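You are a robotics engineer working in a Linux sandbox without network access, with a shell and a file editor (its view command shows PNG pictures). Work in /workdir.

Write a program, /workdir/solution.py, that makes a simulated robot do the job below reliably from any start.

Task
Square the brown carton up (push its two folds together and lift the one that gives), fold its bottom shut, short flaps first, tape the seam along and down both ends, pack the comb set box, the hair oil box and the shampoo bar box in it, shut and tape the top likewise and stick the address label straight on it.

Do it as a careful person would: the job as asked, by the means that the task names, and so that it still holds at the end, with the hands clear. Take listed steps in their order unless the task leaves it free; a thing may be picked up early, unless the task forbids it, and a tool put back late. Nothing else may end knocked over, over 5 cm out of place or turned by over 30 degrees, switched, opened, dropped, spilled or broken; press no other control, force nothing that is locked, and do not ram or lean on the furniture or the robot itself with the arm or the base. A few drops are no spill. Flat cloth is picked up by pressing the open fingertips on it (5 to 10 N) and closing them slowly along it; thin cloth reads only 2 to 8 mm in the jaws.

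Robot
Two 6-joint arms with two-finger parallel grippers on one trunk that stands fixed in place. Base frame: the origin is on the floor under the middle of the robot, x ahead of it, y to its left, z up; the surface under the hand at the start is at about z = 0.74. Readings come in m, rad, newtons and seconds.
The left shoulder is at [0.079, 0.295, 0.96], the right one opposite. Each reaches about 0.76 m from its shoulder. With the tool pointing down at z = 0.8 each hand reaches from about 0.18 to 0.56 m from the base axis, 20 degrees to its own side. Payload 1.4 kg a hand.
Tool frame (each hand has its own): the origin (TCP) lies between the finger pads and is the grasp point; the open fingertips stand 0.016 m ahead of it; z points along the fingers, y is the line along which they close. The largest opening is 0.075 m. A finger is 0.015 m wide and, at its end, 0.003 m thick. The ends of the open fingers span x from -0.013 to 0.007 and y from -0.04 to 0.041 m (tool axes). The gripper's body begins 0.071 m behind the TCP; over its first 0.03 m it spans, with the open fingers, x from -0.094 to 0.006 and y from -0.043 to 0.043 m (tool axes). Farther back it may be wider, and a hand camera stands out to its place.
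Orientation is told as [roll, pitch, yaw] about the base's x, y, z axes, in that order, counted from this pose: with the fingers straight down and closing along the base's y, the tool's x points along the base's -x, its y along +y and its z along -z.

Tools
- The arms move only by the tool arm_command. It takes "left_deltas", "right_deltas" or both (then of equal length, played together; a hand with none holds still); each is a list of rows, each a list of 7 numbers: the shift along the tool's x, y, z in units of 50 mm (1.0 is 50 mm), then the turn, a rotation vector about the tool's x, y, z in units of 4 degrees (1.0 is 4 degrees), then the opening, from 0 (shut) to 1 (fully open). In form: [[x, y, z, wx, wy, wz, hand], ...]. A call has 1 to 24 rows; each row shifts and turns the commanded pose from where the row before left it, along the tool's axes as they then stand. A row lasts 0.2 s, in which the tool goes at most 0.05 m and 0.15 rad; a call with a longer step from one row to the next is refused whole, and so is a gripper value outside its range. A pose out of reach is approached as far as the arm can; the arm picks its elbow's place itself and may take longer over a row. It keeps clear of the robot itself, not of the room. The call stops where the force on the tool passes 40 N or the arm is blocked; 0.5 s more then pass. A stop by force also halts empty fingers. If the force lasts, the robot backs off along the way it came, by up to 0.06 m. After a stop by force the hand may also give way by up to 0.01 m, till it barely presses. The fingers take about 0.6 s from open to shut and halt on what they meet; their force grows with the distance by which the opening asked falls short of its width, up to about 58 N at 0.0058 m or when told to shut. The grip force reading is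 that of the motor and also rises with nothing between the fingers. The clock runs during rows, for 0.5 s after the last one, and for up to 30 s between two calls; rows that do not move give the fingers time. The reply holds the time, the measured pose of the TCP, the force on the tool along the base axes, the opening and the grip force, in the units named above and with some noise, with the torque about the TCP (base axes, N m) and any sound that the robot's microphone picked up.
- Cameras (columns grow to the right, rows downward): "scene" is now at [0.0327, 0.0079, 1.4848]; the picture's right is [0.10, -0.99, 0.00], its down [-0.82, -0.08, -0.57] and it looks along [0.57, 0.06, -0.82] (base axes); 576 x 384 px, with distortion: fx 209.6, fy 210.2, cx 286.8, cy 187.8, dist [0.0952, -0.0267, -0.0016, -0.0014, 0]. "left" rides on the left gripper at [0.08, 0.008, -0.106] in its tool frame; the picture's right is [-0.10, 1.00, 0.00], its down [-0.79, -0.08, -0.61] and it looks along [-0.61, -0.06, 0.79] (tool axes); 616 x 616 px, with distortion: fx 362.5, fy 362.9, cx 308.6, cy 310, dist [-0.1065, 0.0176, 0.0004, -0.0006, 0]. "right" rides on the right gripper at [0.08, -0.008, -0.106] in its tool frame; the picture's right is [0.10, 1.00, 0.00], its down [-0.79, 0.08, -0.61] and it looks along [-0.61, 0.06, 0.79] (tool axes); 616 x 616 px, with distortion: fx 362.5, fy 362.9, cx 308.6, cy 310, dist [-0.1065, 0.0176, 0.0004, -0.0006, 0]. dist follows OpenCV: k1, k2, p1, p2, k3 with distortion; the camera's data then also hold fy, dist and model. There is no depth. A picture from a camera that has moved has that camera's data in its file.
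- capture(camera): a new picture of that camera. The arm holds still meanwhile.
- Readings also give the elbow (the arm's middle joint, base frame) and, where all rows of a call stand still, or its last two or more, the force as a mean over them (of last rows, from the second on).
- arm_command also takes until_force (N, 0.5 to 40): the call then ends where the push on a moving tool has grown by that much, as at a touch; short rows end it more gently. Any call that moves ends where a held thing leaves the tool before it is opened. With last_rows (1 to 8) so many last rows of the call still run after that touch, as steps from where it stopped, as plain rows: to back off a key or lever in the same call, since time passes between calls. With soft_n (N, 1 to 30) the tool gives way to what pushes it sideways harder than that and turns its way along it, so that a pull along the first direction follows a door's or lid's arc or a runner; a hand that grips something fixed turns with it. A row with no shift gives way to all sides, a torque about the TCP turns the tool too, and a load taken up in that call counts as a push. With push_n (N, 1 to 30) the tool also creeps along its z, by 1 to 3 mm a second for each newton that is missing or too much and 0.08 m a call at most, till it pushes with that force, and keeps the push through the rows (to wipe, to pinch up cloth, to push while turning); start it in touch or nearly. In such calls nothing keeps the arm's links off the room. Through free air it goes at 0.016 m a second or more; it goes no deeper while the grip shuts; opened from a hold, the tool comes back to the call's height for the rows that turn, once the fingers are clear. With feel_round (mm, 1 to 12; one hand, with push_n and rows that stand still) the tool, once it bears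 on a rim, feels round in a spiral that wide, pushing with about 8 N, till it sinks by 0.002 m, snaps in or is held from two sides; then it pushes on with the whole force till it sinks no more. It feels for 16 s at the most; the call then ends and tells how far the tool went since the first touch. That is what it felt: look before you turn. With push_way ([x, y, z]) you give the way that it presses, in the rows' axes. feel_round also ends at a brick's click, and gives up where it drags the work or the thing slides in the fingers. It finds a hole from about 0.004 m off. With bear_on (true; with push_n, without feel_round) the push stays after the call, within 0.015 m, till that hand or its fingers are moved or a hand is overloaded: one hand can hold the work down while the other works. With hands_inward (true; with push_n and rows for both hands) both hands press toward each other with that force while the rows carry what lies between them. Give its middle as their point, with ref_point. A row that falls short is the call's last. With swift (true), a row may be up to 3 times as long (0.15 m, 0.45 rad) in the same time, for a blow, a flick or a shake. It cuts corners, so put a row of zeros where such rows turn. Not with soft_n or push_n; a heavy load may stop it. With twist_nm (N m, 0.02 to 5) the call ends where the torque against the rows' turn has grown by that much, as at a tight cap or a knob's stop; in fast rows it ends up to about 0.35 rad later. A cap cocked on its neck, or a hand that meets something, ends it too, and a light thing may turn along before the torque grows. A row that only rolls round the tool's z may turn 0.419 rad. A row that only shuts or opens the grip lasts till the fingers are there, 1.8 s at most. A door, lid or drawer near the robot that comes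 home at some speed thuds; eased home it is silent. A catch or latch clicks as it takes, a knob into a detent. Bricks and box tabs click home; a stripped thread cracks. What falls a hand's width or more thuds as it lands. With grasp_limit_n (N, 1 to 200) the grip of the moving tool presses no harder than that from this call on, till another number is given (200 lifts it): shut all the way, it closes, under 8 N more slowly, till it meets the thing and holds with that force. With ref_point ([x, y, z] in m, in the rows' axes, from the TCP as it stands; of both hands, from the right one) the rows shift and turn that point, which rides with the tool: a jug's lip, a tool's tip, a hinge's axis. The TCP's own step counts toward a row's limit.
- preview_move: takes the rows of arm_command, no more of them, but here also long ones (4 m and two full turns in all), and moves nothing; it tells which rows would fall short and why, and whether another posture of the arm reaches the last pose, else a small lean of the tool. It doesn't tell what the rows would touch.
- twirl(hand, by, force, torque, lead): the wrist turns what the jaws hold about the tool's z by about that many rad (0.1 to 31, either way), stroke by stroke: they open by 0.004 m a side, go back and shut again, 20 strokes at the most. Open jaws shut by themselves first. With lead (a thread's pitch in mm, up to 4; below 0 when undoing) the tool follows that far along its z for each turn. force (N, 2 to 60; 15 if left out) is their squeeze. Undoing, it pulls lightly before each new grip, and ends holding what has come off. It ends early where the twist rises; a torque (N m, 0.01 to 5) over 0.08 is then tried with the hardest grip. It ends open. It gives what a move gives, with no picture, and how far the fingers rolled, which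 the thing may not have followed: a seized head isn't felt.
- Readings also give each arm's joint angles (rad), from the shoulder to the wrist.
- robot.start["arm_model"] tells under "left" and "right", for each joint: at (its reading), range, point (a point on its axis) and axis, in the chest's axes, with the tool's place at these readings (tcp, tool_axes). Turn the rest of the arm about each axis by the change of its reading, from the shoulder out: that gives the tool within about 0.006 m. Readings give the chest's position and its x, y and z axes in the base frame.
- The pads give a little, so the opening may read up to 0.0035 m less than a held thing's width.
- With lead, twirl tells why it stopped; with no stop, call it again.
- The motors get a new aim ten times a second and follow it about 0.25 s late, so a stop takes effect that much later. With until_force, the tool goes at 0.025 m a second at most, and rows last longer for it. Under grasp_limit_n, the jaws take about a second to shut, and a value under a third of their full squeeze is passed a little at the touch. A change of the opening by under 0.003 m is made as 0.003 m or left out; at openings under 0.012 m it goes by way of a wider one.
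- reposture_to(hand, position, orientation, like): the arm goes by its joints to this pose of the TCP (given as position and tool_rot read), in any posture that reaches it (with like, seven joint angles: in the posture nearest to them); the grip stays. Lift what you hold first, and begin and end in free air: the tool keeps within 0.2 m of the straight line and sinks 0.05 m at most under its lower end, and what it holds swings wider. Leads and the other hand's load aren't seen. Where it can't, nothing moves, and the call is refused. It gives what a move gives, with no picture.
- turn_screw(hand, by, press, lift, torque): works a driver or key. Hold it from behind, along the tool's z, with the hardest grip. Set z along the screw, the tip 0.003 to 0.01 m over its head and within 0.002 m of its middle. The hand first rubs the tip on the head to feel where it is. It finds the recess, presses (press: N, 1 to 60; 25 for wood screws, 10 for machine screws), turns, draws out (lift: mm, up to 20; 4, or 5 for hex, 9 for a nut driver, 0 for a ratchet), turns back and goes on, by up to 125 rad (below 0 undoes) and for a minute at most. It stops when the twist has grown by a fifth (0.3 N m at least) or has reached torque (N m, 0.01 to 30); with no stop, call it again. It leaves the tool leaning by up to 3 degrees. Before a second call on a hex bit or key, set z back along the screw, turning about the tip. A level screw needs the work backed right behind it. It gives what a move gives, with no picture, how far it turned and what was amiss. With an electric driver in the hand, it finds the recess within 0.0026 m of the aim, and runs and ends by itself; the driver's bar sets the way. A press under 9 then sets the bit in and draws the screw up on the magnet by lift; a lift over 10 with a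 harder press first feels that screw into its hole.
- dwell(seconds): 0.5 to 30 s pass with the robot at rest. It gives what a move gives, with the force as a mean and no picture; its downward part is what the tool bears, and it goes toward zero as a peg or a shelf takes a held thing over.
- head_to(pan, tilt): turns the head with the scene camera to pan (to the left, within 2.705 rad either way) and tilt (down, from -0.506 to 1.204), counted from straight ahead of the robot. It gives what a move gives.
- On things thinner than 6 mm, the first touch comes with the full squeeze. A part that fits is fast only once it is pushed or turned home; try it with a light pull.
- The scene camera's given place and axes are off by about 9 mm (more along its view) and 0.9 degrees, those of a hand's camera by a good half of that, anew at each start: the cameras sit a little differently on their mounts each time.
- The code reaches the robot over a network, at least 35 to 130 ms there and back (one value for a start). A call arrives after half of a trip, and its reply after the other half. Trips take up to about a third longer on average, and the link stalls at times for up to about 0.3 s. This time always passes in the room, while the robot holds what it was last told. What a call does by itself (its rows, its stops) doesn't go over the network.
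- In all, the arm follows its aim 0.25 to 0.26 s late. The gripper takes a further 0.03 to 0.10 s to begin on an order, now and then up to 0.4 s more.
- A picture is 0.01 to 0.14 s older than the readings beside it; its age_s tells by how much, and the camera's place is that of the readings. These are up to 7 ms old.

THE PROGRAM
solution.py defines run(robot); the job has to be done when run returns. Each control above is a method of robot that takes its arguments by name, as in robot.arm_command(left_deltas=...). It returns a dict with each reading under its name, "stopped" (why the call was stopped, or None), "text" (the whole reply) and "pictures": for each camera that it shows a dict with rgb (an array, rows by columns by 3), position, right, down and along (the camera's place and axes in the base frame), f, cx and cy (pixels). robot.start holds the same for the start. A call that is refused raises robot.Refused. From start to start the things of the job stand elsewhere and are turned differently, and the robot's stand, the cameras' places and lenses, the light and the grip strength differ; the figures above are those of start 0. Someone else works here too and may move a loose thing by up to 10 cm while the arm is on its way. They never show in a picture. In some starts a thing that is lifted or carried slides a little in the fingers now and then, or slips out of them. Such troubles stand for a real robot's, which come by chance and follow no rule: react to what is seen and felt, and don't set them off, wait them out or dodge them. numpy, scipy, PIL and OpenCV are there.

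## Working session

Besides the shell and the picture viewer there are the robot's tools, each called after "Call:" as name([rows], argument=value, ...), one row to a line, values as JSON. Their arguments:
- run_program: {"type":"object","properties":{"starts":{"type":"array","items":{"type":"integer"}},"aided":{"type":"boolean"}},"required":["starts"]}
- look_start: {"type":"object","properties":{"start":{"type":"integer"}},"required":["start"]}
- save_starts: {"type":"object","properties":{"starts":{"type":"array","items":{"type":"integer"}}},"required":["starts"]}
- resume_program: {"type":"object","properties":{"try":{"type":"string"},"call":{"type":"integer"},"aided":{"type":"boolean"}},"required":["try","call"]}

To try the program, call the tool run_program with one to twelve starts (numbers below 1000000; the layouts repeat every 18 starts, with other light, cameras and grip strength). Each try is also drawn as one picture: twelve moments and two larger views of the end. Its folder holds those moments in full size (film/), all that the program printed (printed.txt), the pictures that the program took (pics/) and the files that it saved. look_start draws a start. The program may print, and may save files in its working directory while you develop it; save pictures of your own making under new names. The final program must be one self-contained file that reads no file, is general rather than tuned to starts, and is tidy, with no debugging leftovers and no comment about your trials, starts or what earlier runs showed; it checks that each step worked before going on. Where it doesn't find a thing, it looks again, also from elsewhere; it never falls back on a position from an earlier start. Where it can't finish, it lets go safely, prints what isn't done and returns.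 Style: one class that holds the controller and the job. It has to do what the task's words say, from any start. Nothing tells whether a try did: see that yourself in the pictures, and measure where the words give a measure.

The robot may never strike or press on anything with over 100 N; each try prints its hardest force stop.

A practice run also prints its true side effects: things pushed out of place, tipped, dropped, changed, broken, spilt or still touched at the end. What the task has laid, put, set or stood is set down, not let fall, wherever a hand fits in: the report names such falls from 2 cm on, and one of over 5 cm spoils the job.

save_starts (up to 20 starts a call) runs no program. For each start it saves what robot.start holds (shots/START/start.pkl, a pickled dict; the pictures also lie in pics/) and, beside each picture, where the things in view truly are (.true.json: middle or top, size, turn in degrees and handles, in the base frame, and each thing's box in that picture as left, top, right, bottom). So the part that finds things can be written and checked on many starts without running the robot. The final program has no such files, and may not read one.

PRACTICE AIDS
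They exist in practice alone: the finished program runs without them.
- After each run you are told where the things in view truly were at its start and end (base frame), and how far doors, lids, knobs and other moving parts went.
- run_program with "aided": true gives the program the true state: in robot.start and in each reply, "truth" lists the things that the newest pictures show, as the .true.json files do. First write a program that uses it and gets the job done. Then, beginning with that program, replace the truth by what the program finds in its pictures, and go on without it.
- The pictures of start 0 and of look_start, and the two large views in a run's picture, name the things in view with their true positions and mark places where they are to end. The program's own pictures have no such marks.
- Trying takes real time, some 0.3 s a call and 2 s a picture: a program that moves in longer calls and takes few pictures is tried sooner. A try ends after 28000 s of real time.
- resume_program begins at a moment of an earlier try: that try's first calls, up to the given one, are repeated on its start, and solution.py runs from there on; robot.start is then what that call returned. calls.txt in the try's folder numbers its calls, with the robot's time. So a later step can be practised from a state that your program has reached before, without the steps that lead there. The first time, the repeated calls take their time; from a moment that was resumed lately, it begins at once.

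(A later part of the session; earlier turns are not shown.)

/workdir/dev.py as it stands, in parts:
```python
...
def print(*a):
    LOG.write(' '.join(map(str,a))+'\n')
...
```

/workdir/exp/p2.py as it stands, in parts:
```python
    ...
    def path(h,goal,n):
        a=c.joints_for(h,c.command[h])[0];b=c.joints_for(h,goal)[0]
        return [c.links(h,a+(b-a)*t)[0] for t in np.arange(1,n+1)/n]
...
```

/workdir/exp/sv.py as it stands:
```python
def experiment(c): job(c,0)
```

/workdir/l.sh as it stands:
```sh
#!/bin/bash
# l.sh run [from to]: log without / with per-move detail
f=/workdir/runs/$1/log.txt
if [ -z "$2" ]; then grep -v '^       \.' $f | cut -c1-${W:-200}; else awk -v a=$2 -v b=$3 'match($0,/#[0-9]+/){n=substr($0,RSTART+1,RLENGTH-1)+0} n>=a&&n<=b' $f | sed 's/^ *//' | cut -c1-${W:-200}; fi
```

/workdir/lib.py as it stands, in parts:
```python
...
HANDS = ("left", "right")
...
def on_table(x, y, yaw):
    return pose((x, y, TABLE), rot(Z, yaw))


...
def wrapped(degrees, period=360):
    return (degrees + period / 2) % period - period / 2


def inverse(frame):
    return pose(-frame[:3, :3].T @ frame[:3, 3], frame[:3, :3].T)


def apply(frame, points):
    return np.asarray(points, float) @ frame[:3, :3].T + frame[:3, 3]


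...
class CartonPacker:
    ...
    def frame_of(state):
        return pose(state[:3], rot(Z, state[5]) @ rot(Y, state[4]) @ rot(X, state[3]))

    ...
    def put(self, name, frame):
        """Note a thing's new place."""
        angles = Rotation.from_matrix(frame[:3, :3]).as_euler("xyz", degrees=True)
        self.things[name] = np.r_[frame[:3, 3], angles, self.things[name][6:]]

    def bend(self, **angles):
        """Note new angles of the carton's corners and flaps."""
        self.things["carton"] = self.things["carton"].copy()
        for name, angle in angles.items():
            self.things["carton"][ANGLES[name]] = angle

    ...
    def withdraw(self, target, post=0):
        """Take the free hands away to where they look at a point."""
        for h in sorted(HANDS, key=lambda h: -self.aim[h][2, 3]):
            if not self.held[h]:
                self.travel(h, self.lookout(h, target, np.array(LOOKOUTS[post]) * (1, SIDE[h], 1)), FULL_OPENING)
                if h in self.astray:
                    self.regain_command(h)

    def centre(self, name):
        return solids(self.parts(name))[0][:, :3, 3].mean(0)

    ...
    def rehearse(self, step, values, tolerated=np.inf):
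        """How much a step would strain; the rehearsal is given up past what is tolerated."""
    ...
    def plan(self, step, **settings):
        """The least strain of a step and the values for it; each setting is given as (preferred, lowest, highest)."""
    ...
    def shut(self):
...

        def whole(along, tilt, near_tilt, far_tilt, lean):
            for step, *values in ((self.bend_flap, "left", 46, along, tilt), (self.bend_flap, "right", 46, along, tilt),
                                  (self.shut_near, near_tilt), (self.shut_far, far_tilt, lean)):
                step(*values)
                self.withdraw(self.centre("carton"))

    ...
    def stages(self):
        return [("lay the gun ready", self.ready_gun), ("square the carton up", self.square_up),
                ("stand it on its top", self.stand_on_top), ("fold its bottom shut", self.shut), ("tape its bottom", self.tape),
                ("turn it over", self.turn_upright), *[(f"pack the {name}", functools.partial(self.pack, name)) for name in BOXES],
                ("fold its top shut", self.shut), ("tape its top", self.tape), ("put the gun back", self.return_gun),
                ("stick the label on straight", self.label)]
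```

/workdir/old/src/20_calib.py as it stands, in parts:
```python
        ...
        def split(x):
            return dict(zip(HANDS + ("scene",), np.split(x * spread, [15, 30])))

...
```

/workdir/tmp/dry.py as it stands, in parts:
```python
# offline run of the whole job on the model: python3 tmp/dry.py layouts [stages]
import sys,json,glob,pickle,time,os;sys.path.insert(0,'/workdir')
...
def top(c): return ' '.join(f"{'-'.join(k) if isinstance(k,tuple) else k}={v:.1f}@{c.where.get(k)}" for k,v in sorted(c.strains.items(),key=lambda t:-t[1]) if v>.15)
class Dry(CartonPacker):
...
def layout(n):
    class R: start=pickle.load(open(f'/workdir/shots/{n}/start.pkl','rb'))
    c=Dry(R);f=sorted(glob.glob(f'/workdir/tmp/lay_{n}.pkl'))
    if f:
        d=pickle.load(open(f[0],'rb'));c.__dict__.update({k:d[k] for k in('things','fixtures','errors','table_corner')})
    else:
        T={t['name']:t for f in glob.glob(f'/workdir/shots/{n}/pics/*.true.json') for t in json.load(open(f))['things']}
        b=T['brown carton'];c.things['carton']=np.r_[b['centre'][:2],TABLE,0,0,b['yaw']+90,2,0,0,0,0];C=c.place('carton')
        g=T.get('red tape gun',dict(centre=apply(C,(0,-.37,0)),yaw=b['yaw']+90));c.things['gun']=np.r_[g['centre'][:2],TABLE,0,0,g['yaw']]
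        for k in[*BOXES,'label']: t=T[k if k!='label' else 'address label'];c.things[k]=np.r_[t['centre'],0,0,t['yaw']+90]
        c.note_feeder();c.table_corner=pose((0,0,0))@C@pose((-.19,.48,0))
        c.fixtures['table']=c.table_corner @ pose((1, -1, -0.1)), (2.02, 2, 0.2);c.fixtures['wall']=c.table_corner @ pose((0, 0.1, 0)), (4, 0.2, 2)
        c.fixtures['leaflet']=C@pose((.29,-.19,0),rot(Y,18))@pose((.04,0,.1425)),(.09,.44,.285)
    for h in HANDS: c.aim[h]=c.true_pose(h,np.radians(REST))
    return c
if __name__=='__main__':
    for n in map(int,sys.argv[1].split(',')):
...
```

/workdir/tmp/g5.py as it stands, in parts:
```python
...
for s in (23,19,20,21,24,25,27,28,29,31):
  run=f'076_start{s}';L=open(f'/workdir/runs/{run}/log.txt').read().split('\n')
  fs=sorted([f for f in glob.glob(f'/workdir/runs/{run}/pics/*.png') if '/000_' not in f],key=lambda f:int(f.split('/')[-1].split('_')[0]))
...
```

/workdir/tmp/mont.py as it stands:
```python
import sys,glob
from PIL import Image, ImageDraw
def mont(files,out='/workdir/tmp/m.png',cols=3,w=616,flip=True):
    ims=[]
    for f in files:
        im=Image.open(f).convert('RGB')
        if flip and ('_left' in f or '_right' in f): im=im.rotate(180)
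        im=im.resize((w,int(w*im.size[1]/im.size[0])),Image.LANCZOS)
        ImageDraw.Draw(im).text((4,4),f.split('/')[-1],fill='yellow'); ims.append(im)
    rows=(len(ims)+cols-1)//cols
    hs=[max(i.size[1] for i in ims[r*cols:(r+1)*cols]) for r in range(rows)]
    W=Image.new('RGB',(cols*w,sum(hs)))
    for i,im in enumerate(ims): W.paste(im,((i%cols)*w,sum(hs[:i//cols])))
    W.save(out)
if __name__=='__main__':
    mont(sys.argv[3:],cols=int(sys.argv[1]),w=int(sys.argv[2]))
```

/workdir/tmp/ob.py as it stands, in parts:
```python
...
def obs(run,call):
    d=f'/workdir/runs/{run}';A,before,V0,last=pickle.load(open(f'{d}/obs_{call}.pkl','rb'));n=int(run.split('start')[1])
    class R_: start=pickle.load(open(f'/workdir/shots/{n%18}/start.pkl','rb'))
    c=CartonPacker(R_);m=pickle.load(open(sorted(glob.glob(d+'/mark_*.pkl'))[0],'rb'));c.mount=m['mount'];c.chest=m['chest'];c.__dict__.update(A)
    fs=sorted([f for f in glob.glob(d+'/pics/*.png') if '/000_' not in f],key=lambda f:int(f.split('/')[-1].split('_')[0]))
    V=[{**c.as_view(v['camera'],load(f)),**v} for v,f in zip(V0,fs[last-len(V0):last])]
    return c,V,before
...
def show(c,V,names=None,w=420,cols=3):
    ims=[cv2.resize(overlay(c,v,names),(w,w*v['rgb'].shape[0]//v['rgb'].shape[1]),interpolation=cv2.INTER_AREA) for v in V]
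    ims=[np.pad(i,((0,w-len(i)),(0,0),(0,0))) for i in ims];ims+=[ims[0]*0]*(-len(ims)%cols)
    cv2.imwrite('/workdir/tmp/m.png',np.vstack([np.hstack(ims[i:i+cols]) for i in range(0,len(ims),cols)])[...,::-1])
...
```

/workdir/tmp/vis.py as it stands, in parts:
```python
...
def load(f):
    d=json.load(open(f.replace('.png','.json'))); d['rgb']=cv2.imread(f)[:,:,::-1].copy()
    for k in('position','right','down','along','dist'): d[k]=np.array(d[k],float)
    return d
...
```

```bash
cd /workdir && python3 - <<'EOF'
s=open('tmp/dry.py').read()
s=s.replace("if __name__=='__main__':","""def marked(run,k):
    class R: start=pickle.load(open(f'/workdir/shots/{int(run.split("start")[1])%18}/start.pkl','rb'))
    c=Dry(R);d=pickle.load(open(f'/workdir/runs/{run}/mark_{k}.pkl','rb'));d.pop('state');c.__dict__.update(d);c.leeway=.012;return c
if __name__=='__main__' and ':' in sys.argv[1]:
    for it in sys.argv[1].split(','):
        run,k=it.split(':');k=int(k);run=run if '_' in run else '076_start'+run;c=marked(run,k);print(run,k,c.things['carton'][[0,1,5]]);t=time.time()
        if len(sys.argv)>3: c.quiet=float(sys.argv[3])
        try:
            for what,st in c.stages()[k:int(sys.argv[2])]: st()
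        except Failed as e: print('   FAILED in',what,e)
        print(f'   {time.time()-t:.0f}s')
elif __name__=='__main__':""")
open('tmp/dry.py','w').write(s)
EOF
cat > tmp/g6.py <<'EOF'
import sys;sys.path.insert(0,'/workdir/tmp')
from dry import *
for s in (19,20,21,23,24,29):
    c=marked(f'076_start{s}',9);print(s,c.things['carton'][[0,1,5]],{h:(c.errors[h][:6]*1e3).round() for h in HANDS})
    def whole(along, tilt, near_tilt, far_tilt, lean):
        for step, *values in ((c.bend_flap, "left", 46, along, tilt), (c.bend_flap, "right", 46, along, tilt),(c.shut_near, near_tilt), (c.shut_far, far_tilt, lean)):
            step(*values);c.withdraw(c.centre("carton"))
    S=dict(along=(0.01, 0, 0.02), tilt=(28, 18, 34),near_tilt=(76, 68, 85),far_tilt=(70, 40, 85),lean=(15, 10, 28))
    for P in ((.44,-.11,13),(.42,-.14,8),(.41,-.08,20)):
        c.put('carton',on_table(*P));st=c.rehearse(whole,{k:v[0] for k,v in S.items()}|{'near_tilt':80});print('  ',P,round(st,1),top(c))
EOF
python3 tmp/g6.py
```

```text
19 [ 0.412 -0.061 -2.772] {'left': array([ 9., -2., -2.,  8., 28.,  8.]), 'right': array([ -7.,  -2.,  12.,  89., -20., -13.])}
   (0.44, -0.11, 13) 30.8 arms=24.1@bend_flap+17 left-reach=6.7@bend_flap+17
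   (0.42, -0.14, 8) 26.0 arms=21.3@bend_flap+17 left-reach=4.5@bend_flap+17
   (0.41, -0.08, 20) 54.2 arms=25.2@bend_flap+17 left-reach=23.2@bend_flap+17 left-body=5.3@bend_flap+17 right-reach=0.5@withdraw+4
20 [ 0.43  -0.046  0.999] {'left': array([ 6., -8., -4., -8., 16., 43.]), 'right': array([ -2.,   1.,  -3.,   1.,   0., -35.])}
   (0.44, -0.11, 13) 35.6 arms=30.0@bend_flap+17 left-reach=5.6@bend_flap+17
   (0.42, -0.14, 8) 23.5 arms=19.8@bend_flap+17 left-reach=3.6@bend_flap+17
   (0.41, -0.08, 20) 41.3 left-reach=21.0@bend_flap+17 arms=15.4@bend_flap+17 left-body=4.9@bend_flap+17
21 [ 0.434 -0.053  4.341] {'left': array([  2.,  -1.,   5., -57., -10., -50.]), 'right': array([ 10.,   3.,   0., -27.,  39., -41.])}
   (0.44, -0.11, 13) 35.3 arms=30.0@bend_flap+20 left-reach=5.2@bend_flap+17
   (0.42, -0.14, 8) 27.1 arms=23.8@bend_flap+17 left-reach=3.3@bend_flap+17
   (0.41, -0.08, 20) 40.5 left-reach=20.1@bend_flap+17 arms=17.9@bend_flap+17 left-body=2.4@bend_flap+17
23 [ 0.391 -0.062  7.708] {'left': array([ -1.,  -1.,   2., -21.,  24.,  46.]), 'right': array([-10.,   2.,  -0.,   6., -49.,  42.])}
   (0.44, -0.11, 13) 32.2 arms=26.9@bend_flap+17 left-reach=5.3@bend_flap+17
   (0.42, -0.14, 8) 37.0 arms=33.6@bend_flap+8 left-reach=3.4@bend_flap+17
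   (0.41, -0.08, 20) 52.6 arms=28.8@bend_flap+20 left-reach=20.3@bend_flap+17 left-body=3.3@bend_flap+17 right-reach=0.2@shut_near+17
24 [ 0.37  -0.04   4.924] {'left': array([ -7.,  -5.,   6., -60., -15.,  19.]), 'right': array([ -9.,  -0.,  11.,  27., -40.,  -2.])}
   (0.44, -0.11, 13) 36.3 arms=31.8@bend_flap+11 left-reach=4.5@bend_flap+17
   (0.42, -0.14, 8) 32.7 arms=29.9@bend_flap+8 left-reach=2.8@bend_flap+17
   (0.41, -0.08, 20) 44.4 arms=24.2@bend_flap+17 left-reach=18.4@bend_flap+17 left-body=1.8@bend_flap+17
29 [ 0.48  -0.043 -1.484] {'left': array([ -7.,  -3.,   8., -19., -19.,  21.]), 'right': array([ -7.,   2.,   1., -22., -29.,   0.])}
   (0.44, -0.11, 13) 32.9 arms=26.5@bend_flap+11 left-reach=6.4@bend_flap+17
   (0.42, -0.14, 8) 20.2 arms=16.0@bend_flap+11 left-reach=4.2@bend_flap+17
   (0.41, -0.08, 20) 51.7 arms=23.7@bend_flap+11 left-reach=22.6@bend_flap+17 left-body=5.4@bend_flap+17
```

```bash
cd /workdir && cat > tmp/g6.py <<'EOF'
import sys;sys.path.insert(0,'/workdir/tmp')
from dry import *
s=int(sys.argv[1])
c=marked(f'076_start{s}',9);c.bend(left=24,right=24)
for P in eval(sys.argv[2]):
    c.put('carton',on_table(*P));c.withdraw(c.centre('carton'));c.bend(left=24,right=24,near=0)
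    a,v=c.plan(c.shut_near,tilt=(76,60,88));ta=top(c);c.bend(left=96,right=92,near=46)
    b,w=c.plan(c.shut_far,tilt=(70,30,88),lean=(15,0,35))
    print(P,f'near {a:.1f}',round(v['tilt']),ta[:60],f'| far {b:.1f}',round(w['tilt']),round(w['lean']),top(c)[:70])
EOF
G="[(x,y,w) for x,y in((.4,-.1),(.4,-.16),(.45,-.1),(.45,-.16)) for w in(-10,2,14)]"
python3 tmp/g6.py 20 "$G" > tmp/a.txt & python3 tmp/g6.py 24 "$G" > tmp/b.txt; wait; cat tmp/a.txt tmp/b.txt
```

```text
(0.4, -0.1, -10) near 0.6 84 left-reach=0.6@bend_flap+17 | far 0.1 83 15 
(0.4, -0.1, 2) near 0.0 76  | far 6.3 86 16 left-reach=6.3@bend_flap+17
(0.4, -0.1, 14) near 0.0 76  | far 4.5 30 15 left-body=4.5@bend_flap+17
(0.4, -0.16, -10) near 0.0 81  | far 0.0 70 15 
(0.4, -0.16, 2) near 0.0 76  | far 0.0 43 15 
(0.4, -0.16, 14) near 3.7 76 right-reach=3.7@shut_near+17 | far 3.3 30 15 left-body=3.3@bend_flap+17
(0.45, -0.1, -10) near 8.8 88 left-reach=8.8@bend_flap+22 | far 1.1 87 16 left-reach=1.1@bend_flap+22
(0.45, -0.1, 2) near 0.0 77  | far 0.7 84 15 left-reach=0.7@bend_flap+17
(0.45, -0.1, 14) near 0.0 76  | far 0.0 39 15 
(0.45, -0.16, -10) near 0.2 82 left-reach=0.2@bend_flap+17 | far 0.0 76 10 
(0.45, -0.16, 2) near 0.0 76  | far 0.0 70 15 
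(0.45, -0.16, 14) near 2.4 76 right-reach=2.4@shut_near+17 | far 0.0 55 14 
(0.4, -0.1, -10) near 0.4 84 left-reach=0.4@bend_flap+17 | far 0.0 79 18 
(0.4, -0.1, 2) near 0.0 76  | far 4.9 87 17 left-reach=4.9@bend_flap+17
(0.4, -0.1, 14) near 0.0 76  | far 3.2 30 15 left-body=3.2@bend_flap+17
(0.4, -0.16, -10) near 0.0 81  | far 0.0 70 15 
(0.4, -0.16, 2) near 0.0 76  | far 0.0 44 15 
(0.4, -0.16, 14) near 3.9 76 right-reach=3.9@shut_near+17 | far 2.1 52 15 left-body=1.7@bend_flap+17 left-reach=0.4@bend_flap+17
(0.45, -0.1, -10) near 8.1 88 left-reach=8.1@bend_flap+22 | far 11.5 88 15 left-reach=11.5@bend_flap+8
(0.45, -0.1, 2) near 0.0 76  | far 0.3 83 16 left-reach=0.3@bend_flap+17
(0.45, -0.1, 14) near 0.0 76  | far 0.0 41 14 
(0.45, -0.16, -10) near 0.1 82  | far 0.0 81 13 
(0.45, -0.16, 2) near 0.0 76  | far 0.0 70 15 
(0.45, -0.16, 14) near 2.5 76 right-reach=2.5@shut_near+17 | far 0.0 56 16 
```

```bash
cd /workdir && W=175 ./l.sh 076_start27 435 489 | grep -v "clamp+[467]" | head -32; echo; W=175 ./l.sh 076_start24 398 452 | grep -v "clamp+[467]" | head -24
```

```text
TAPE #435 p121 True . . . 57 50 48 62 61 59 57 55 56 59 52 58 56 56 56
=== MARK 5 at call 435 t=657 cpu=77
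DO #435 turn_over 0.00 x=0.41 y=-0.05 yaw=5 
glance #442 p124 carton q [0.78] [ 0.417 -0.069] 47.8 [87. 90. 92. 90. 91.] TRUE W=88 bb=90 fb=90 ft=1 lb=98 rb=99 off [1. 0.] -0.2 tilt 90
.#448 clamp+8 l miss [-2.  1. -3.] F [ 1. -2. -1.] w 0 r miss [-1. -1. -3.] F [-0.  1.  0.] w 0
.#449 clamp+9 l miss [-0.  1. -1.] F [ 5. -5. -2.] w 0 r miss [-3.  1. -2.] F [-4.  4.  0.] w 0
.#450 turn_over+21 l miss [ 3.  0. -1.] F [-1. -4.  1.] w 0 r miss [-4.  1. -1.] F [ 1.  7. -2.] w 0
.#453 turn_over+22 l miss [17.  0. 15.] F [-1. -3. -5.] w 0 r miss [-1. -1.  2.] F [-1.  1. -2.] w 0
.#454 turn_over+24 l miss [ 1. -9.  6.] F [-1.  3.  2.] w 0 r miss [-1. -1.  1.] F [-1. -1.  1.] w 0
SEE #466 p130 carton q [0.48, 0.18, 0.48, 0.21, 0.28, 0.2, 0.4, 0.19, 0.39, 0.61, 0.24, 0.6] [ 0.423 -0.045] 0.6 [ 90.  90. 109.  90.  91.] TRUE W=88 bb=90 bt=1 fb=90 ft=1 lb=
DO #466 turn_over 0.00 x=0.41 y=-0.05 yaw=5 
glance #472 p133 carton q [0.6] [ 0.423 -0.045] 0.6 [ 90.  90. 109.  90.  91.] TRUE W=88 bb=90 bt=1 fb=90 ft=1 lb=96 rb=98 off [35. -5.] -0.4 tilt 180
.#477 clamp+8 l miss [ 1.  1. -0.] F [-0. -2. -2.] w 0 r miss [-2. -1. -2.] F [ 2.  2. -2.] w 0
.#478 clamp+9 l miss [ 3. -9.  4.] F [-0. -3. -0.] w 0 r miss [-8. 10.  2.] F [ 1.  3. -1.] w 0
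.#479 turn_over+21 l miss [  1. -13.  11.] F [ 0. -1. -1.] w 0 r miss [-12.  15.   5.] F [-1. -1.  1.] w 0
.#482 turn_over+22 l miss [ 23. -43. 145.] F [  5.  -5. -28.] w 0 r miss [ 40.  47. 141.] F [  3.   2. -27.] w 0
.#483 turn_over+24 l miss [ 26. -66. 141.] F [  1.   8. -23.] w 0 r miss [ 38.  71. 137.] F [ -1. -10. -21.] w 0
SEE #489 p136 carton q [0.15, 0.1, 0.73] [ 0.616 -0.073] 60.3 [92.  0. 44.  1. -0.] TRUE W=88 bb=90 bt=1 fb=90 ft=1 lb=96 lt=1 rb=96 off [-2. -5.] -0.7 tilt 90
=== MARK 6 at call 489 t=754 cpu=93

TAPE #398 p109 True . . . 50 43 40 60 58 55 58 54 54 54 55 51 49 48 50
=== MARK 5 at call 398 t=569 cpu=62
DO #398 turn_over 0.00 x=0.41 y=-0.05 yaw=5 
glance #404 p112 carton q [0.61] [ 0.431 -0.082] 46.1 [86. 90. 91. 90. 93.] TRUE W=88 bb=90 fb=90 ft=2 lb=100 lt=1 rb=98 off [4. 3.] 0.1 tilt 90
.#410 clamp+8 l miss [-3.  1. -3.] F [ 0.  0. -0.] w 0 r miss [ 0. -2. -4.] F [ 0.  1. -0.] w 0
.#411 clamp+9 l miss [-2.  0. -1.] F [ 4. -4. -0.] w 0 r miss [-2. -0. -3.] F [-4.  4.  0.] w 0
.#412 turn_over+21 l miss [-1.  2. -1.] F [-0. -5.  1.] w 0 r miss [-4.  1. -1.] F [ 2.  7. -2.] w 0
.#415 turn_over+22 l miss [-0.  1.  6.] F [-0. -1. -2.] w 0 r miss [ 2. -2.  0.] F [-1.  1. -3.] w 0
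.#416 turn_over+24 l miss [-7.  1. -5.] F [-0.  1.  2.] w 0 r miss [-3.  2. -2.] F [-1. -2.  3.] w 0
SEE #428 p118 carton q [0.47, 0.25, 0.54, 0.56, 0.3, 0.29, 0.44, 0.33, 0.44, 0.59, 0.21, 0.59] [ 0.423 -0.05 ] 5.1 [91. 90. 91. 90. 94.] TRUE W=88 bb=90 bt=1 fb=90 ft=1 lb=98 
DO #428 turn_over 0.00 x=0.41 y=-0.05 yaw=5 
glance #434 p121 carton q [0.59] [ 0.423 -0.05 ] 5.1 [91. 90. 91. 90. 94.] TRUE W=88 bb=90 bt=1 fb=90 ft=1 lb=98 lt=1 rb=96 rt=1 off [38.  2.] 0.1 tilt 180
.#440 clamp+8 l miss [-3.  2. -0.] F [ 0. -2. -2.] w 0 r miss [-2. -0. -0.] F [ 1.  1. -2.] w 0
.#441 clamp+9 l miss [ 1. -6.  4.] F [ 0. -4. -1.] w 0 r miss [-7.  9.  3.] F [-1.  2.  0.] w 0
.#442 turn_over+21 l miss [  1. -10.   7.] F [ 0. -1.  1.] w 0 r miss [-12.  12.   2.] F [-1.  0.  0.] w 0
.#445 turn_over+22 l miss [-4. -4.  4.] F [-0.  1.  0.] w 0 r miss [-6.  3. -3.] F [-0. -1. -0.] w 0
.#446 turn_over+24 l miss [-7.  4. -5.] F [-0.  0.  1.] w 0 r miss [-4. -2. -4.] F [-1. -1.  1.] w 0
SEE #452 p124 carton q [0.77] [ 0.371 -0.04 ] 4.9 [93.  2.  2. -0. -1.] TRUE W=88 bb=90 bt=1 fb=90 lb=97 lt=1 rb=95 off [-3.  1.] -0.1 tilt 90
=== MARK 6 at call 452 t=664 cpu=74
```

```bash
cd /workdir && python3 - <<'EOF'
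import glob,subprocess
def P(run,ns):
    fs=sorted([f for f in glob.glob(f'runs/{run}/pics/*.png') if '/000_' not in f],key=lambda f:int(f.split('/')[-1].split('_')[0]))
    return [fs[n-1] for n in ns]
subprocess.run(['python3','tmp/mont.py','4','380']+P('076_start24',(113,115))+P('076_start27',(125,127)))
EOF
grep -h "turn_over+22" runs/076_start*/log.txt | cut -c8-120; grep -n "def parts" -A42 src/25_things.py | cut -c1-190
```

```text
.#422 turn_over+22 l miss [-0.  1. -2.] F [-0. -1. -1.] w 0 r miss [-2. -1. -2.] F [ 1.  1. -1.] w 0
.#414 turn_over+22 l miss [-4.  1. -2.] F [ 0. -1. -1.] w 0 r miss [ 2. -1.  0.] F [ 1.  1. -1.] w 0
.#404 turn_over+22 l miss [ 1.  2. -2.] F [-0. -1. -2.] w 0 r miss [-3. -3. -2.] F [-0.  1. -1.] w 0
.#405 turn_over+22 l miss [8. 4. 6.] F [-0. -3. -3.] w 0 r miss [-3. -4. -1.] F [ 1.  1. -1.] w 0
.#415 turn_over+22 l miss [-0.  1.  6.] F [-0. -1. -2.] w 0 r miss [ 2. -2.  0.] F [-1.  1. -3.] w 0
.#445 turn_over+22 l miss [-4. -4.  4.] F [-0.  1.  0.] w 0 r miss [-6.  3. -3.] F [-0. -1. -0.] w 0
.#515 turn_over+22 l miss [-3.  1. -2.] F [-0. -1. -1.] w 0 r miss [-2. -5. -2.] F [ 1.  2. -2.] w 0
.#432 turn_over+22 l miss [-2.  2. -3.] F [-0. -1. -2.] w 0 r miss [-4. -1. -3.] F [ 0.  1. -1.] w 0
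.#453 turn_over+22 l miss [17.  0. 15.] F [-1. -3. -5.] w 0 r miss [-1. -1.  2.] F [-1.  1. -2.] w 0
.#482 turn_over+22 l miss [ 23. -43. 145.] F [  5.  -5. -28.] w 0 r miss [ 40.  47. 141.] F [  3.   2. -27.] w 0
.#509 turn_over+22 l miss [ 1.  1. -2.] F [ 0. -1. -1.] w 0 r miss [-3. -1. -2.] F [ 0.  1. -1.] w 0
.#442 turn_over+22 l miss [ 2.  2. -1.] F [-0. -2. -2.] w 0 r miss [-5. -2. -2.] F [ 0.  0. -1.] w 0
.#431 turn_over+22 l miss [ 1.  2. -2.] F [-0. -1. -2.] w 0 r miss [-2. -1. -2.] F [-0. -0. -0.] w 0
50:    def parts(self, name, state=None, whole=False):
51-        """The boxes of a thing that have its colour; with `whole`, the others too."""
52-        state = self.things[name] if state is None else state
53-        if name == "carton":
54-            parts = self.carton_parts(state[6], state[7:])
55-        elif name == "gun":
56-            across, thick = (.106, .054) if whole else (.0725, .001)
57-            parts = [(pose(HUB - thick / 2 * Z, rot(Z, a)), (across, across / 5, thick)) for a in np.arange(8) * 22.5]
58-            parts += [(pose(HANDLE), (.128, .019, .03))] + [(pose((.12, -.04, .027)), (.07, .05, .054))] * whole
59-        elif name == "label":
60-            parts = [(pose(), LABEL)]
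61-        else:
62-            parts = [(pose(), BOXES[name])]
63-        frame = self.frame_of(state)
64-        return [(frame @ local, size) for local, size in parts]
65-
66-    def obstacles(self, *left_out):
67-        """The boxes of everything known that no hand holds, by name."""
68-        return {n: [self.fixtures[n]] if n in self.fixtures else self.parts(n, whole=True)
69-                for n in [*self.fixtures, *self.things] if n not in (*left_out, *self.held.values())}
70-
71-    def surroundings(self, *left_out):
72-        return solids(sum(self.obstacles(*left_out).values(), []))
73-
74-    # ------------------------------------------------------------------ seeing
75-
76-    @staticmethod
77-    def chroma(rgb):
78-        light = np.log(np.maximum(rgb.astype(np.float32), 0) + 4)
79-        return light[..., ::2] - light[..., 1:2]
80-
81-    def balance(self, views):
82-        """Find each camera's cast, from where greys, the table and the carton lie among its colours."""
83-        casts = np.stack(np.meshgrid(np.arange(-12, 25), np.arange(-36, -3), indexing="ij"), -1).reshape(-1, 2)
84-        for camera in CAMERAS:
85-            rgb = np.vstack([cv2.blur(v["rgb"], (3, 3))[::3, ::3].reshape(-1, 3) for v in views if v["camera"] == camera])
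86-            counts = np.histogram2d(*self.chroma(rgb[rgb[:, 1] > 45]).T, 200, [(-1.005, 0.995)] * 2)[0]
87-            density = np.log(cv2.GaussianBlur(counts, (0, 0), 1.5) + 1)
88-            spots = [casts + 100 + np.round(np.array(COLOURS[c][0]) * 100).astype(int) for c in ("grey", "table", "brown")]
89-            self.table_colour[camera] = casts[np.argmax(sum(density[tuple(s.T)] for s in spots))] / 100
90-
91-    def share(self, view, rgb, colours):
92-        """How much nearer (0 to 1) pixel values are to these colours than to any other."""
```

View /workdir/tmp/m.png

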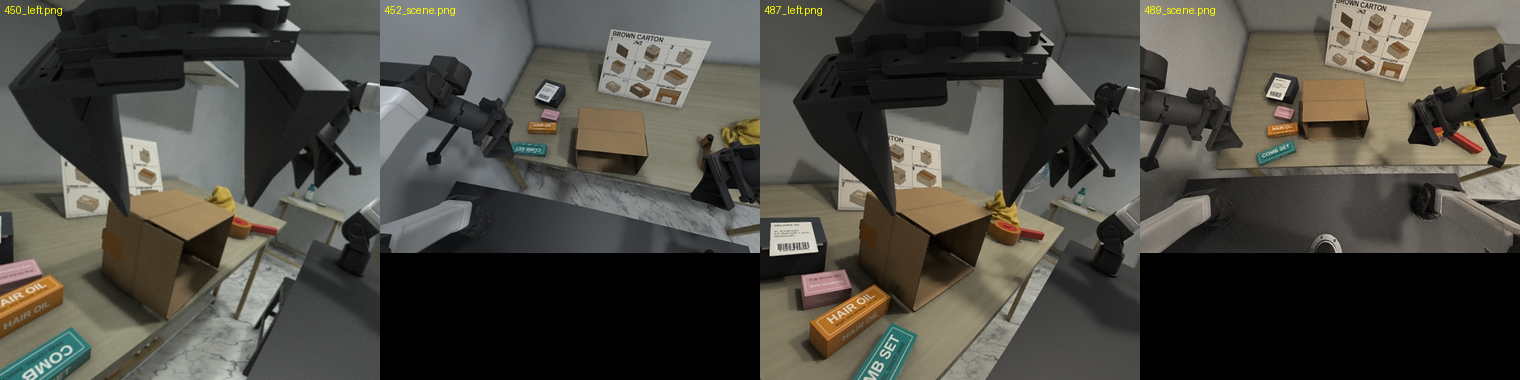

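```bash
cd /workdir && sed -n 1,49p src/25_things.py | cut -c1-200; grep -n "def search" -A32 src/*.py | cut -d- -f3- | cut -c1-180; grep -n "def note_feeder" -A6 src/*.py | cut -d- -f3- | cut -c1-180; grep -n "last_seen" src/*.py | cut -c1-150
```

```text
    # ------------------------------------------------------------------ things

    # A thing's state is its position, its roll, pitch and yaw; the carton's goes on with the angle of its corners
    # and those of its four upper flaps. The carton's frame lies on the table, under the middle of what it rests on.

    @staticmethod
    def frame_of(state):
        return pose(state[:3], rot(Z, state[5]) @ rot(Y, state[4]) @ rot(X, state[3]))

    def place(self, name):
        return self.frame_of(self.things[name])

    def put(self, name, frame):
        """Note a thing's new place."""
        angles = Rotation.from_matrix(frame[:3, :3]).as_euler("xyz", degrees=True)
        self.things[name] = np.r_[frame[:3, 3], angles, self.things[name][6:]]

    def bend(self, **angles):
        """Note new angles of the carton's corners and flaps."""
        self.things["carton"] = self.things["carton"].copy()
        for name, angle in angles.items():
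            self.things["carton"][ANGLES[name]] = angle

    def angle(self, name):
        return self.things["carton"][ANGLES[name]]

    def rim(self, frame=None):
        """The frame in the middle of the standing carton's upper rim."""
        frame = self.place("carton") if frame is None else frame
        return frame @ pose((HEIGHT + (0.0025 if self.stance == "upright" else FLAP + 0.001)) * Z)

    def carton_parts(self, corner, flaps):
        across = WIDTH * (rot(Z, corner) @ -Y)
        corners = [sx * across / 2 + sy * LENGTH / 2 * Y for sx, sy in ((-1, -1), (-1, 1), (1, 1), (1, -1), (-1, -1))]
        middle = {"lying": pose((0, across[1] / 2, BOARD + across[0] / 2), rot(Y, -90)),
                  "upside down": pose((HEIGHT / 2 + 0.0015 + FLAP) * Z), "upright": pose((HEIGHT / 2 + 0.003) * Z)}[self.stance]
        parts = []
        for i, (a, b) in enumerate(zip(corners, corners[1:])):
            span, along = np.linalg.norm(b - a), unit(b - a)
            inward = np.cross(along, Z)
            wall = middle @ pose((a + b - inward * BOARD) / 2, np.column_stack([inward, along, Z]))
            hinge = HEIGHT / 2 + (0.0015, -0.0025)[i % 2]
            parts.append((wall, (0.003, span + BOARD, 2 * hinge)))
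            parts.append((wall @ pose(hinge * Z, rot(Y, flaps[i])) @ pose(FLAP / 2 * Z), (0.003, span - BOARD, FLAP)))
            if self.stance != "upright":
                parts.append((wall @ pose(-(hinge + FLAP / 2) * Z), (0.003, span - BOARD, FLAP)))
        return parts

src/25_things.py:161:    def search(self, name, views, turns):
        """Move a thing's state to where its footprint best covers its colour, at any of these yaws."""
        state = self.things[name] * np.r_[0, 0, 1, 1, 1, 0, np.ones(len(self.things[name]) - 6)]
        frames, sizes = solids(self.parts(name, state))
        top = np.max(frames[:, 2, 3] + np.sum(np.abs(frames[:, 2, :3]) * sizes, 1) / 2)
        reach = (np.max(np.linalg.norm(frames[:, :2, 3], axis=1) + np.linalg.norm(sizes, axis=1) / 2) // CELL + 5) * CELL
        cells = self.grid((-reach, reach + CELL / 2), (-reach, reach + CELL / 2), 2.0)
        lines = unit((0.002, 0.002, -1)) * np.ones((cells[..., 0].size, 1))
        inside = binary_fill_holes(np.isfinite(first_hit(cells.reshape(-1, 3), lines, frames, sizes + 0.002)).reshape(cells.shape[:2]))
        template = 1.7 * inside - 0.7 * binary_dilation(inside, iterations=4)
        evidence = self.top_view(views, self.colours[name], top - 0.002)
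        taken = distances(self.grid(*MAP, top).reshape(-1, 3), *self.surroundings(name, "table")).min(1, initial=1) < 0.004
        evidence[taken.reshape(evidence.shape)] = -0.3
        state[[0, 1, 5]] = self.best_match(evidence, template, turns)[1:]
        self.things[name] = state

    def outline(self, view, name, radius, colours):
        """Seek a thing's outline within so many pixels of where it is expected.

        Returns how many points of it are in sight and, for those found, their part, place, normal and pixel.
        """
        frames, sizes = solids(self.parts(name))
        part, local, along = edge_points(sizes, 0.014 if name == "carton" else 0.008)
        origin, axes = view["frame"][:3, 3], view["frame"][:3, :3]
        points = placed(frames[part], local)
        pixels = self.project(view, points)
        tangent = self.project(view, placed(frames[part], local + 0.004 * along)) - pixels
        normals = tangent[:, ::-1] * (1, -1) / (np.linalg.norm(tangent, axis=1, keepdims=True) + 1e-9)
        covered = [np.isfinite(first_hit(origin, self.sight_lines(view, pixels + s * normals) @ axes.T, frames, sizes)) for s in (-0.3, 0.3)]
        normals[covered[1]] *= -1
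        keep = np.flatnonzero((covered[0] != covered[1]) & (np.linalg.norm(tangent, axis=1) > 0.4)
                              & np.all((pixels > 0) & (pixels < view["rgb"].shape[1::-1]), axis=1))
        hidden = first_hit(origin, self.sight_lines(view, pixels[keep]) @ axes.T, *self.surroundings(name))
src/30_survey.py:30:    def note_feeder(self):
        self.fixtures["feeder"] = self.place("label") @ pose(FEEDER[0]), FEEDER[1]

    def map_room(self, views):
        """Find the table's corner by the side wall, and the things that have to be left alone."""
        cells, heading = self.grid(*MAP, TABLE), self.things["carton"][5]
        frames, sizes = self.surroundings()
src/00_head.py:253:        self.last_seen = {}
src/30_survey.py:28:        self.last_seen = {name: (self.stance, state) for name, state in self.things.items()}
src/35_look.py:93:        stance, state = self.last_seen[name]
src/35_look.py:111:                self.last_seen[name] = self.stance, self.things[name]
```

```bash
cd /workdir && W=175 ./l.sh 076_start26 529 548 | head -12; W=175 ./l.sh 076_start31 438 496 | grep -v "^\.#4[5-9].*\(clamp\|slide\)" | head -34; W=175 ./l.sh 076_start25 361 392 | head -16;  W=175 ./l.sh 076_start28 354 380 | head -22
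```

```text
PACKED #529 hair oil box 1.76
=== MARK 8 at call 529 t=789 cpu=93
SEE #535 p144 shampoo bar box q [0.98] [0.419 0.289] -2.2  off [-4.  2.] -0.2 tilt 0
DO #535 whole 0.10 along=0.00221 lean=16 tilt=0 
.#536 take_box+8 l miss [2. 0. 3.] F [ 0. -1. -2.] w 66
glance #540 p147 shampoo bar box q [0.98] [0.419 0.286] -2.7  off [-4. -1.] -0.7 tilt 0
.#541 take_box+10 l miss [ 2.  3. 30.] F [  5.  -2. -21.] w 66
.#546 take_box+12 l miss [ 1.  3. 48.] F [  8.  -2. -32.] w 65
#547 STOP take_box+13 stopped in row 1 (left hand): the force on the tool passed its limit at 42 N (the readings are from after the stop); the commanded pose is now the mea []
SEE #438 p121 carton q [0.71] [ 0.415 -0.124] -3.3 [93.  0.  2.  5.  9.] TRUE W=88 bb=90 bt=1 fb=90 ft=1 lb=96 rb=96 off [-5. -4.] -0.3 tilt 90
=== MARK 6 at call 438 t=678 cpu=104
SEE #444 p124 comb set box q [0.81] [0.197 0.194] -5.3  off [-4.  1.] 0.7 tilt 0
#445 STOP draw_box+8 None ["left hand out of reach, approached as far as the arm can: row 11 (row 11: the arm would meet the robot's body; short by 0.005 m and 0.017 rad)"] {'
.#446 draw_box+8 l miss [-1. -1. -4.] F [ 1. -0.  2.] w 0
glance #450 p127 comb set box q [0.43] [0.197 0.194] -5.3  off [-4.  1.] 0.7 tilt 0
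.#454 draw_box+11 l miss [ 1. -1. -2.] F [ 1. -0.  1.] w 0
.#455 draw_box+12 l miss [-0. -1. -1.] F [ 3. -1.  4.] w 0
SEE #462 p130 comb set box q [0.98] [0.228 0.193] 3.0  off [-3.  2.] 0.0 tilt 0
DO #462 slide_standing 0.00 x=0.424 y=-0.0466 yaw=5.09 left=20.2 right=44.8 
glance #468 p133 carton q [0.68] [ 0.415 -0.124] -3.3 [93.  0.  2.  5.  9.] TRUE W=88 bb=90 bt=1 fb=90 ft=1 lb=96 rb=96 off [-5. -4.] -0.3 tilt 90
SEE #483 p136 carton q [0.73] [ 0.425 -0.046] 7.8 [93.  2.  3.  5.  9.] TRUE W=88 bb=90 bt=1 fb=90 ft=1 lb=96 rb=96 off [-4. -5.] -0.2 tilt 90
DO #483 whole 9.54 along=-0.00262 lean=16.1 tilt=0.349 left-hair oil box=7.9@take_box+12 left-body=1.7@take_box+10
Trouble in trying to pack the comb set box: there is no room for it.
.#484 back_off+6 l miss [-1. -1.  2.] F [-1.  1.  3.] w 75 r miss [-0. -1.  1.] F [-0. -1.  1.] w 75
.#485 back_off+12 r miss [21. -7. -1.] F [-0.  0.  0.] w 75
SEE #491 p139 carton q [0.74] [ 0.424 -0.046] 7.8 [92.  4.  3.  5.  9.] TRUE W=88 bb=90 bt=1 fb=90 ft=1 lb=96 rb=96 off [-5. -5.] -0.2 tilt 90
.#492 is_packed+3 l miss [ 3. -3.  2.] F [ 0.  0. -1.] w 75
PACKED #494 comb set box 0.0
glance #361 p108 carton q [0.82] [ 0.426 -0.065] 47.1 [ 87.  50. 100.  42.  87.] TRUE W=88 bb=42 fb=54 lb=100 rb=98 off [ 2. -1.] 0.1 tilt 90
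.#362 tape_seam+20 l miss [-3. -5.  6.] F [ 0.  1. -1.] w 75
.#366 tape_seam+22 l miss [-11.  -6.  11.] F [  4.  -1. -19.] w 61
.#368 tape_seam+23 r miss [-2.  2.  2.] F [ 0.  0. -1.] w 22
.#369 tape_seam+24 r miss [-5. -2. -1.] F [ 1.  1. -0.] w 22
.#373 tape_seam+26 r miss [1. 0. 2.] F [ 1.  1. -1.] w 22
.#374 tape_seam+27 l miss [-12.  -7.  11.] F [  7.  -4. -19.] w 61 r miss [-15.  10.  -6.] F [-4.  3.  1.] w 22
.#375 tape_seam+28 r miss [-15.  10.  -5.] F [-4.  3.  1.] w 22
.#376 tape_seam+29 l miss [-13.  -7.  10.] F [  4.  -1. -19.] w 61 r miss [-8.  3. -3.] F [-0. -0.  1.] w 22
.#377 tape_seam+30 r miss [ 3. -4.  0.] F [ 1.  1. -1.] w 22
.#378 lead+1 r miss [-11. -32. -31.] F [-2.  2. -2.] w 22
Trouble in trying to tape the seam: the gun's roller is off its way.
.#379 back_off+6 l miss [ 0. -2.  5.] F [-0.  0. -1.] w 60 r miss [ 1. -5. -1.] F [ 1.  1. -2.] w 22
.#380 back_off+12 l miss [-2. -1. -1.] F [-0.  1.  3.] w 60
DO #381 lay('right',) 0.00 x=0.445 y=-0.532 yaw=42.1 
.#384 lay+6 r miss [-1. -0.  3.] F [ 0. -0. -0.] w 22
glance #354 p108 carton q [0.81] [ 0.427 -0.065] 46.6 [87. 52. 93. 43. 88.] TRUE W=88 bb=42 bt=1 fb=54 ft=-1 lb=99 rb=100 off [1. 0.] -0.4 tilt 90
.#355 tape_seam+20 l miss [-1. -0. -2.] F [-0.  0.  1.] w 75
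.#360 tape_seam+22 l miss [-3.  4.  4.] F [  2.  -2. -17.] w 59
.#362 tape_seam+23 r miss [ 1. -0. -0.] F [-1. -0.  1.] w 22
.#363 tape_seam+24 r miss [-3. -1. -4.] F [-1. -0.  1.] w 22
.#365 tape_seam+26 r miss [-1. -1. -1.] F [-0.  0.  1.] w 22
.#366 tape_seam+27 l miss [-2.  3.  4.] F [  5.  -5. -16.] w 59 r miss [-9.  6. -3.] F [-6.  3.  2.] w 22
~#367 tape_seam+28 heard: rip
.#367 tape_seam+28 r miss [-10.   5.  -6.] F [-6.  3.  2.] w 22
.#368 tape_seam+29 l miss [-3.  4.  4.] F [  2.  -2. -16.] w 59 r miss [-4.  1. -0.] F [-1. -0.  1.] w 22
.#369 tape_seam+30 r miss [ 6. -1.  5.] F [-1. -0.  0.] w 22
.#370 lead+1 r miss [ 3. -2.  5.] F [ 0.  0. -7.] w 22
.#371 lead+1 r miss [2. 2. 5.] F [-1.  1. -7.] w 22
.#372 lead+1 r miss [4. 4. 6.] F [-1.  0. -6.] w 22
.#373 tape_seam+33 l miss [-0.  2. -1.] F [-0. -0.  0.] w 0
.#374 tape_seam+34 l miss [-0. -2.  5.] F [-0.  0. -1.] w 0
.#375 tape_seam+35 l miss [-2. -1.  1.] F [ -0.   0. -12.] w 0
~#376 lead+1 heard: snap
.#376 lead+1 r miss [0. 1. 3.] F [ 0.  1. -7.] w 22
.#377 lead+1 r miss [ 1. -3.  2.] F [-1.  1. -7.] w 22
.#378 lead+1 r miss [-3.  6. -5.] F [ 2. -0. -1.] w 22
.#379 tape_seam+38 l miss [-5.  0.  1.] F [ -2.   2. -13.] w 0 r miss [ 1. -5. -3.] F [ 5. -4. -0.] w 22
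```

```bash
cd /workdir/tmp && head -1 ../runs/076_start26/log.txt | cut -c1-250; cat > g7.py <<'EOF'
from ob import *
import json
for s in (18,19,20,21,23,24,25,26,27,28,29,31):
    m=pickle.load(open(f'/workdir/runs/076_start{s}/mark_0.pkl','rb'));T=m['truth'];t=T.get('address label');l=m['things']['label'];sh=m['things']['shampoo bar box']
    print(s,l[:3],l[5].round(1),'off',((l[:3]-t['centre'])*1e3).round(0),round(wrapped(l[5]-t['yaw']-90,180),1),'shampoo in label frame',apply(inverse(CartonPacker.frame_of(l)),sh[:3]),round(m['seen']['label'][0],2))
c,V,b=obs('076_start26',540);show(c,V,None,420,3)
EOF
python3 g7.py
```

```text
{'carton': 0.96, 'gun': 0.87, 'label': 0.46, 'comb set box': 0.83, 'hair oil box': 0.71, 'shampoo bar box': 0.93} [ 0.42  0.62 -0.13  2.  ] ['feeder', 'table', 'wall', 'leaflet', 'cloth 4']
18 [0.6019 0.2041 0.815 ] 9.2 off [-4.  2.  0.] 0.2 shampoo in label frame [-0.0921 -0.0077 -0.059 ] 0.91
19 [0.5518 0.2266 0.815 ] -4.5 off [-2.  4.  0.] -0.5 shampoo in label frame [-0.0862 -0.018  -0.059 ] 0.93
20 [0.5953 0.2564 0.815 ] -1.4 off [0. 1. 0.] -0.4 shampoo in label frame [-0.0838 -0.0346 -0.059 ] 0.91
21 [0.5987 0.2052 0.815 ] -0.2 off [-0.  0.  0.] -0.2 shampoo in label frame [-0.0938 -0.0005 -0.059 ] 0.94
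23 [0.5574 0.1817 0.815 ] -9.6 off [-3.  6.  0.] 0.4 shampoo in label frame [-0.1132 -0.0358 -0.059 ] 0.94
24 [0.6605 0.2727 0.815 ] -13.6 off [-1.  7.  0.] 0.4 shampoo in label frame [-0.0893 -0.0597 -0.059 ] 0.97
25 [0.6439 0.1895 0.815 ] 0.5 off [-5.  4.  0.] 0.5 shampoo in label frame [-0.0906 -0.0163 -0.059 ] 0.96
26 [0.5365 0.2974 0.815 ] 2.2 off [31.  2.  0.] 0.2 shampoo in label frame [-0.1178 -0.0046 -0.059 ] 0.46
27 [0.2073 0.6798 0.815 ] -62.1 off [-356.  475.    0.] -47.1 shampoo in label frame [ 0.5589 -0.0085 -0.059 ] 0.19
28 [0.498 0.232 0.815] -1.0 off [-3.  3.  0.] 0.0 shampoo in label frame [-0.1238 -0.0518 -0.059 ] 0.89
29 [0.5122 0.2087 0.815 ] -22.5 off [1. 1. 0.] -0.5 shampoo in label frame [-0.0819 -0.0705 -0.059 ] 0.92
31 [0.4567 0.1745 0.815 ] 23.3 off [-3. -0.  0.] 0.3 shampoo in label frame [-0.0866  0.0655 -0.059 ] 0.89
```

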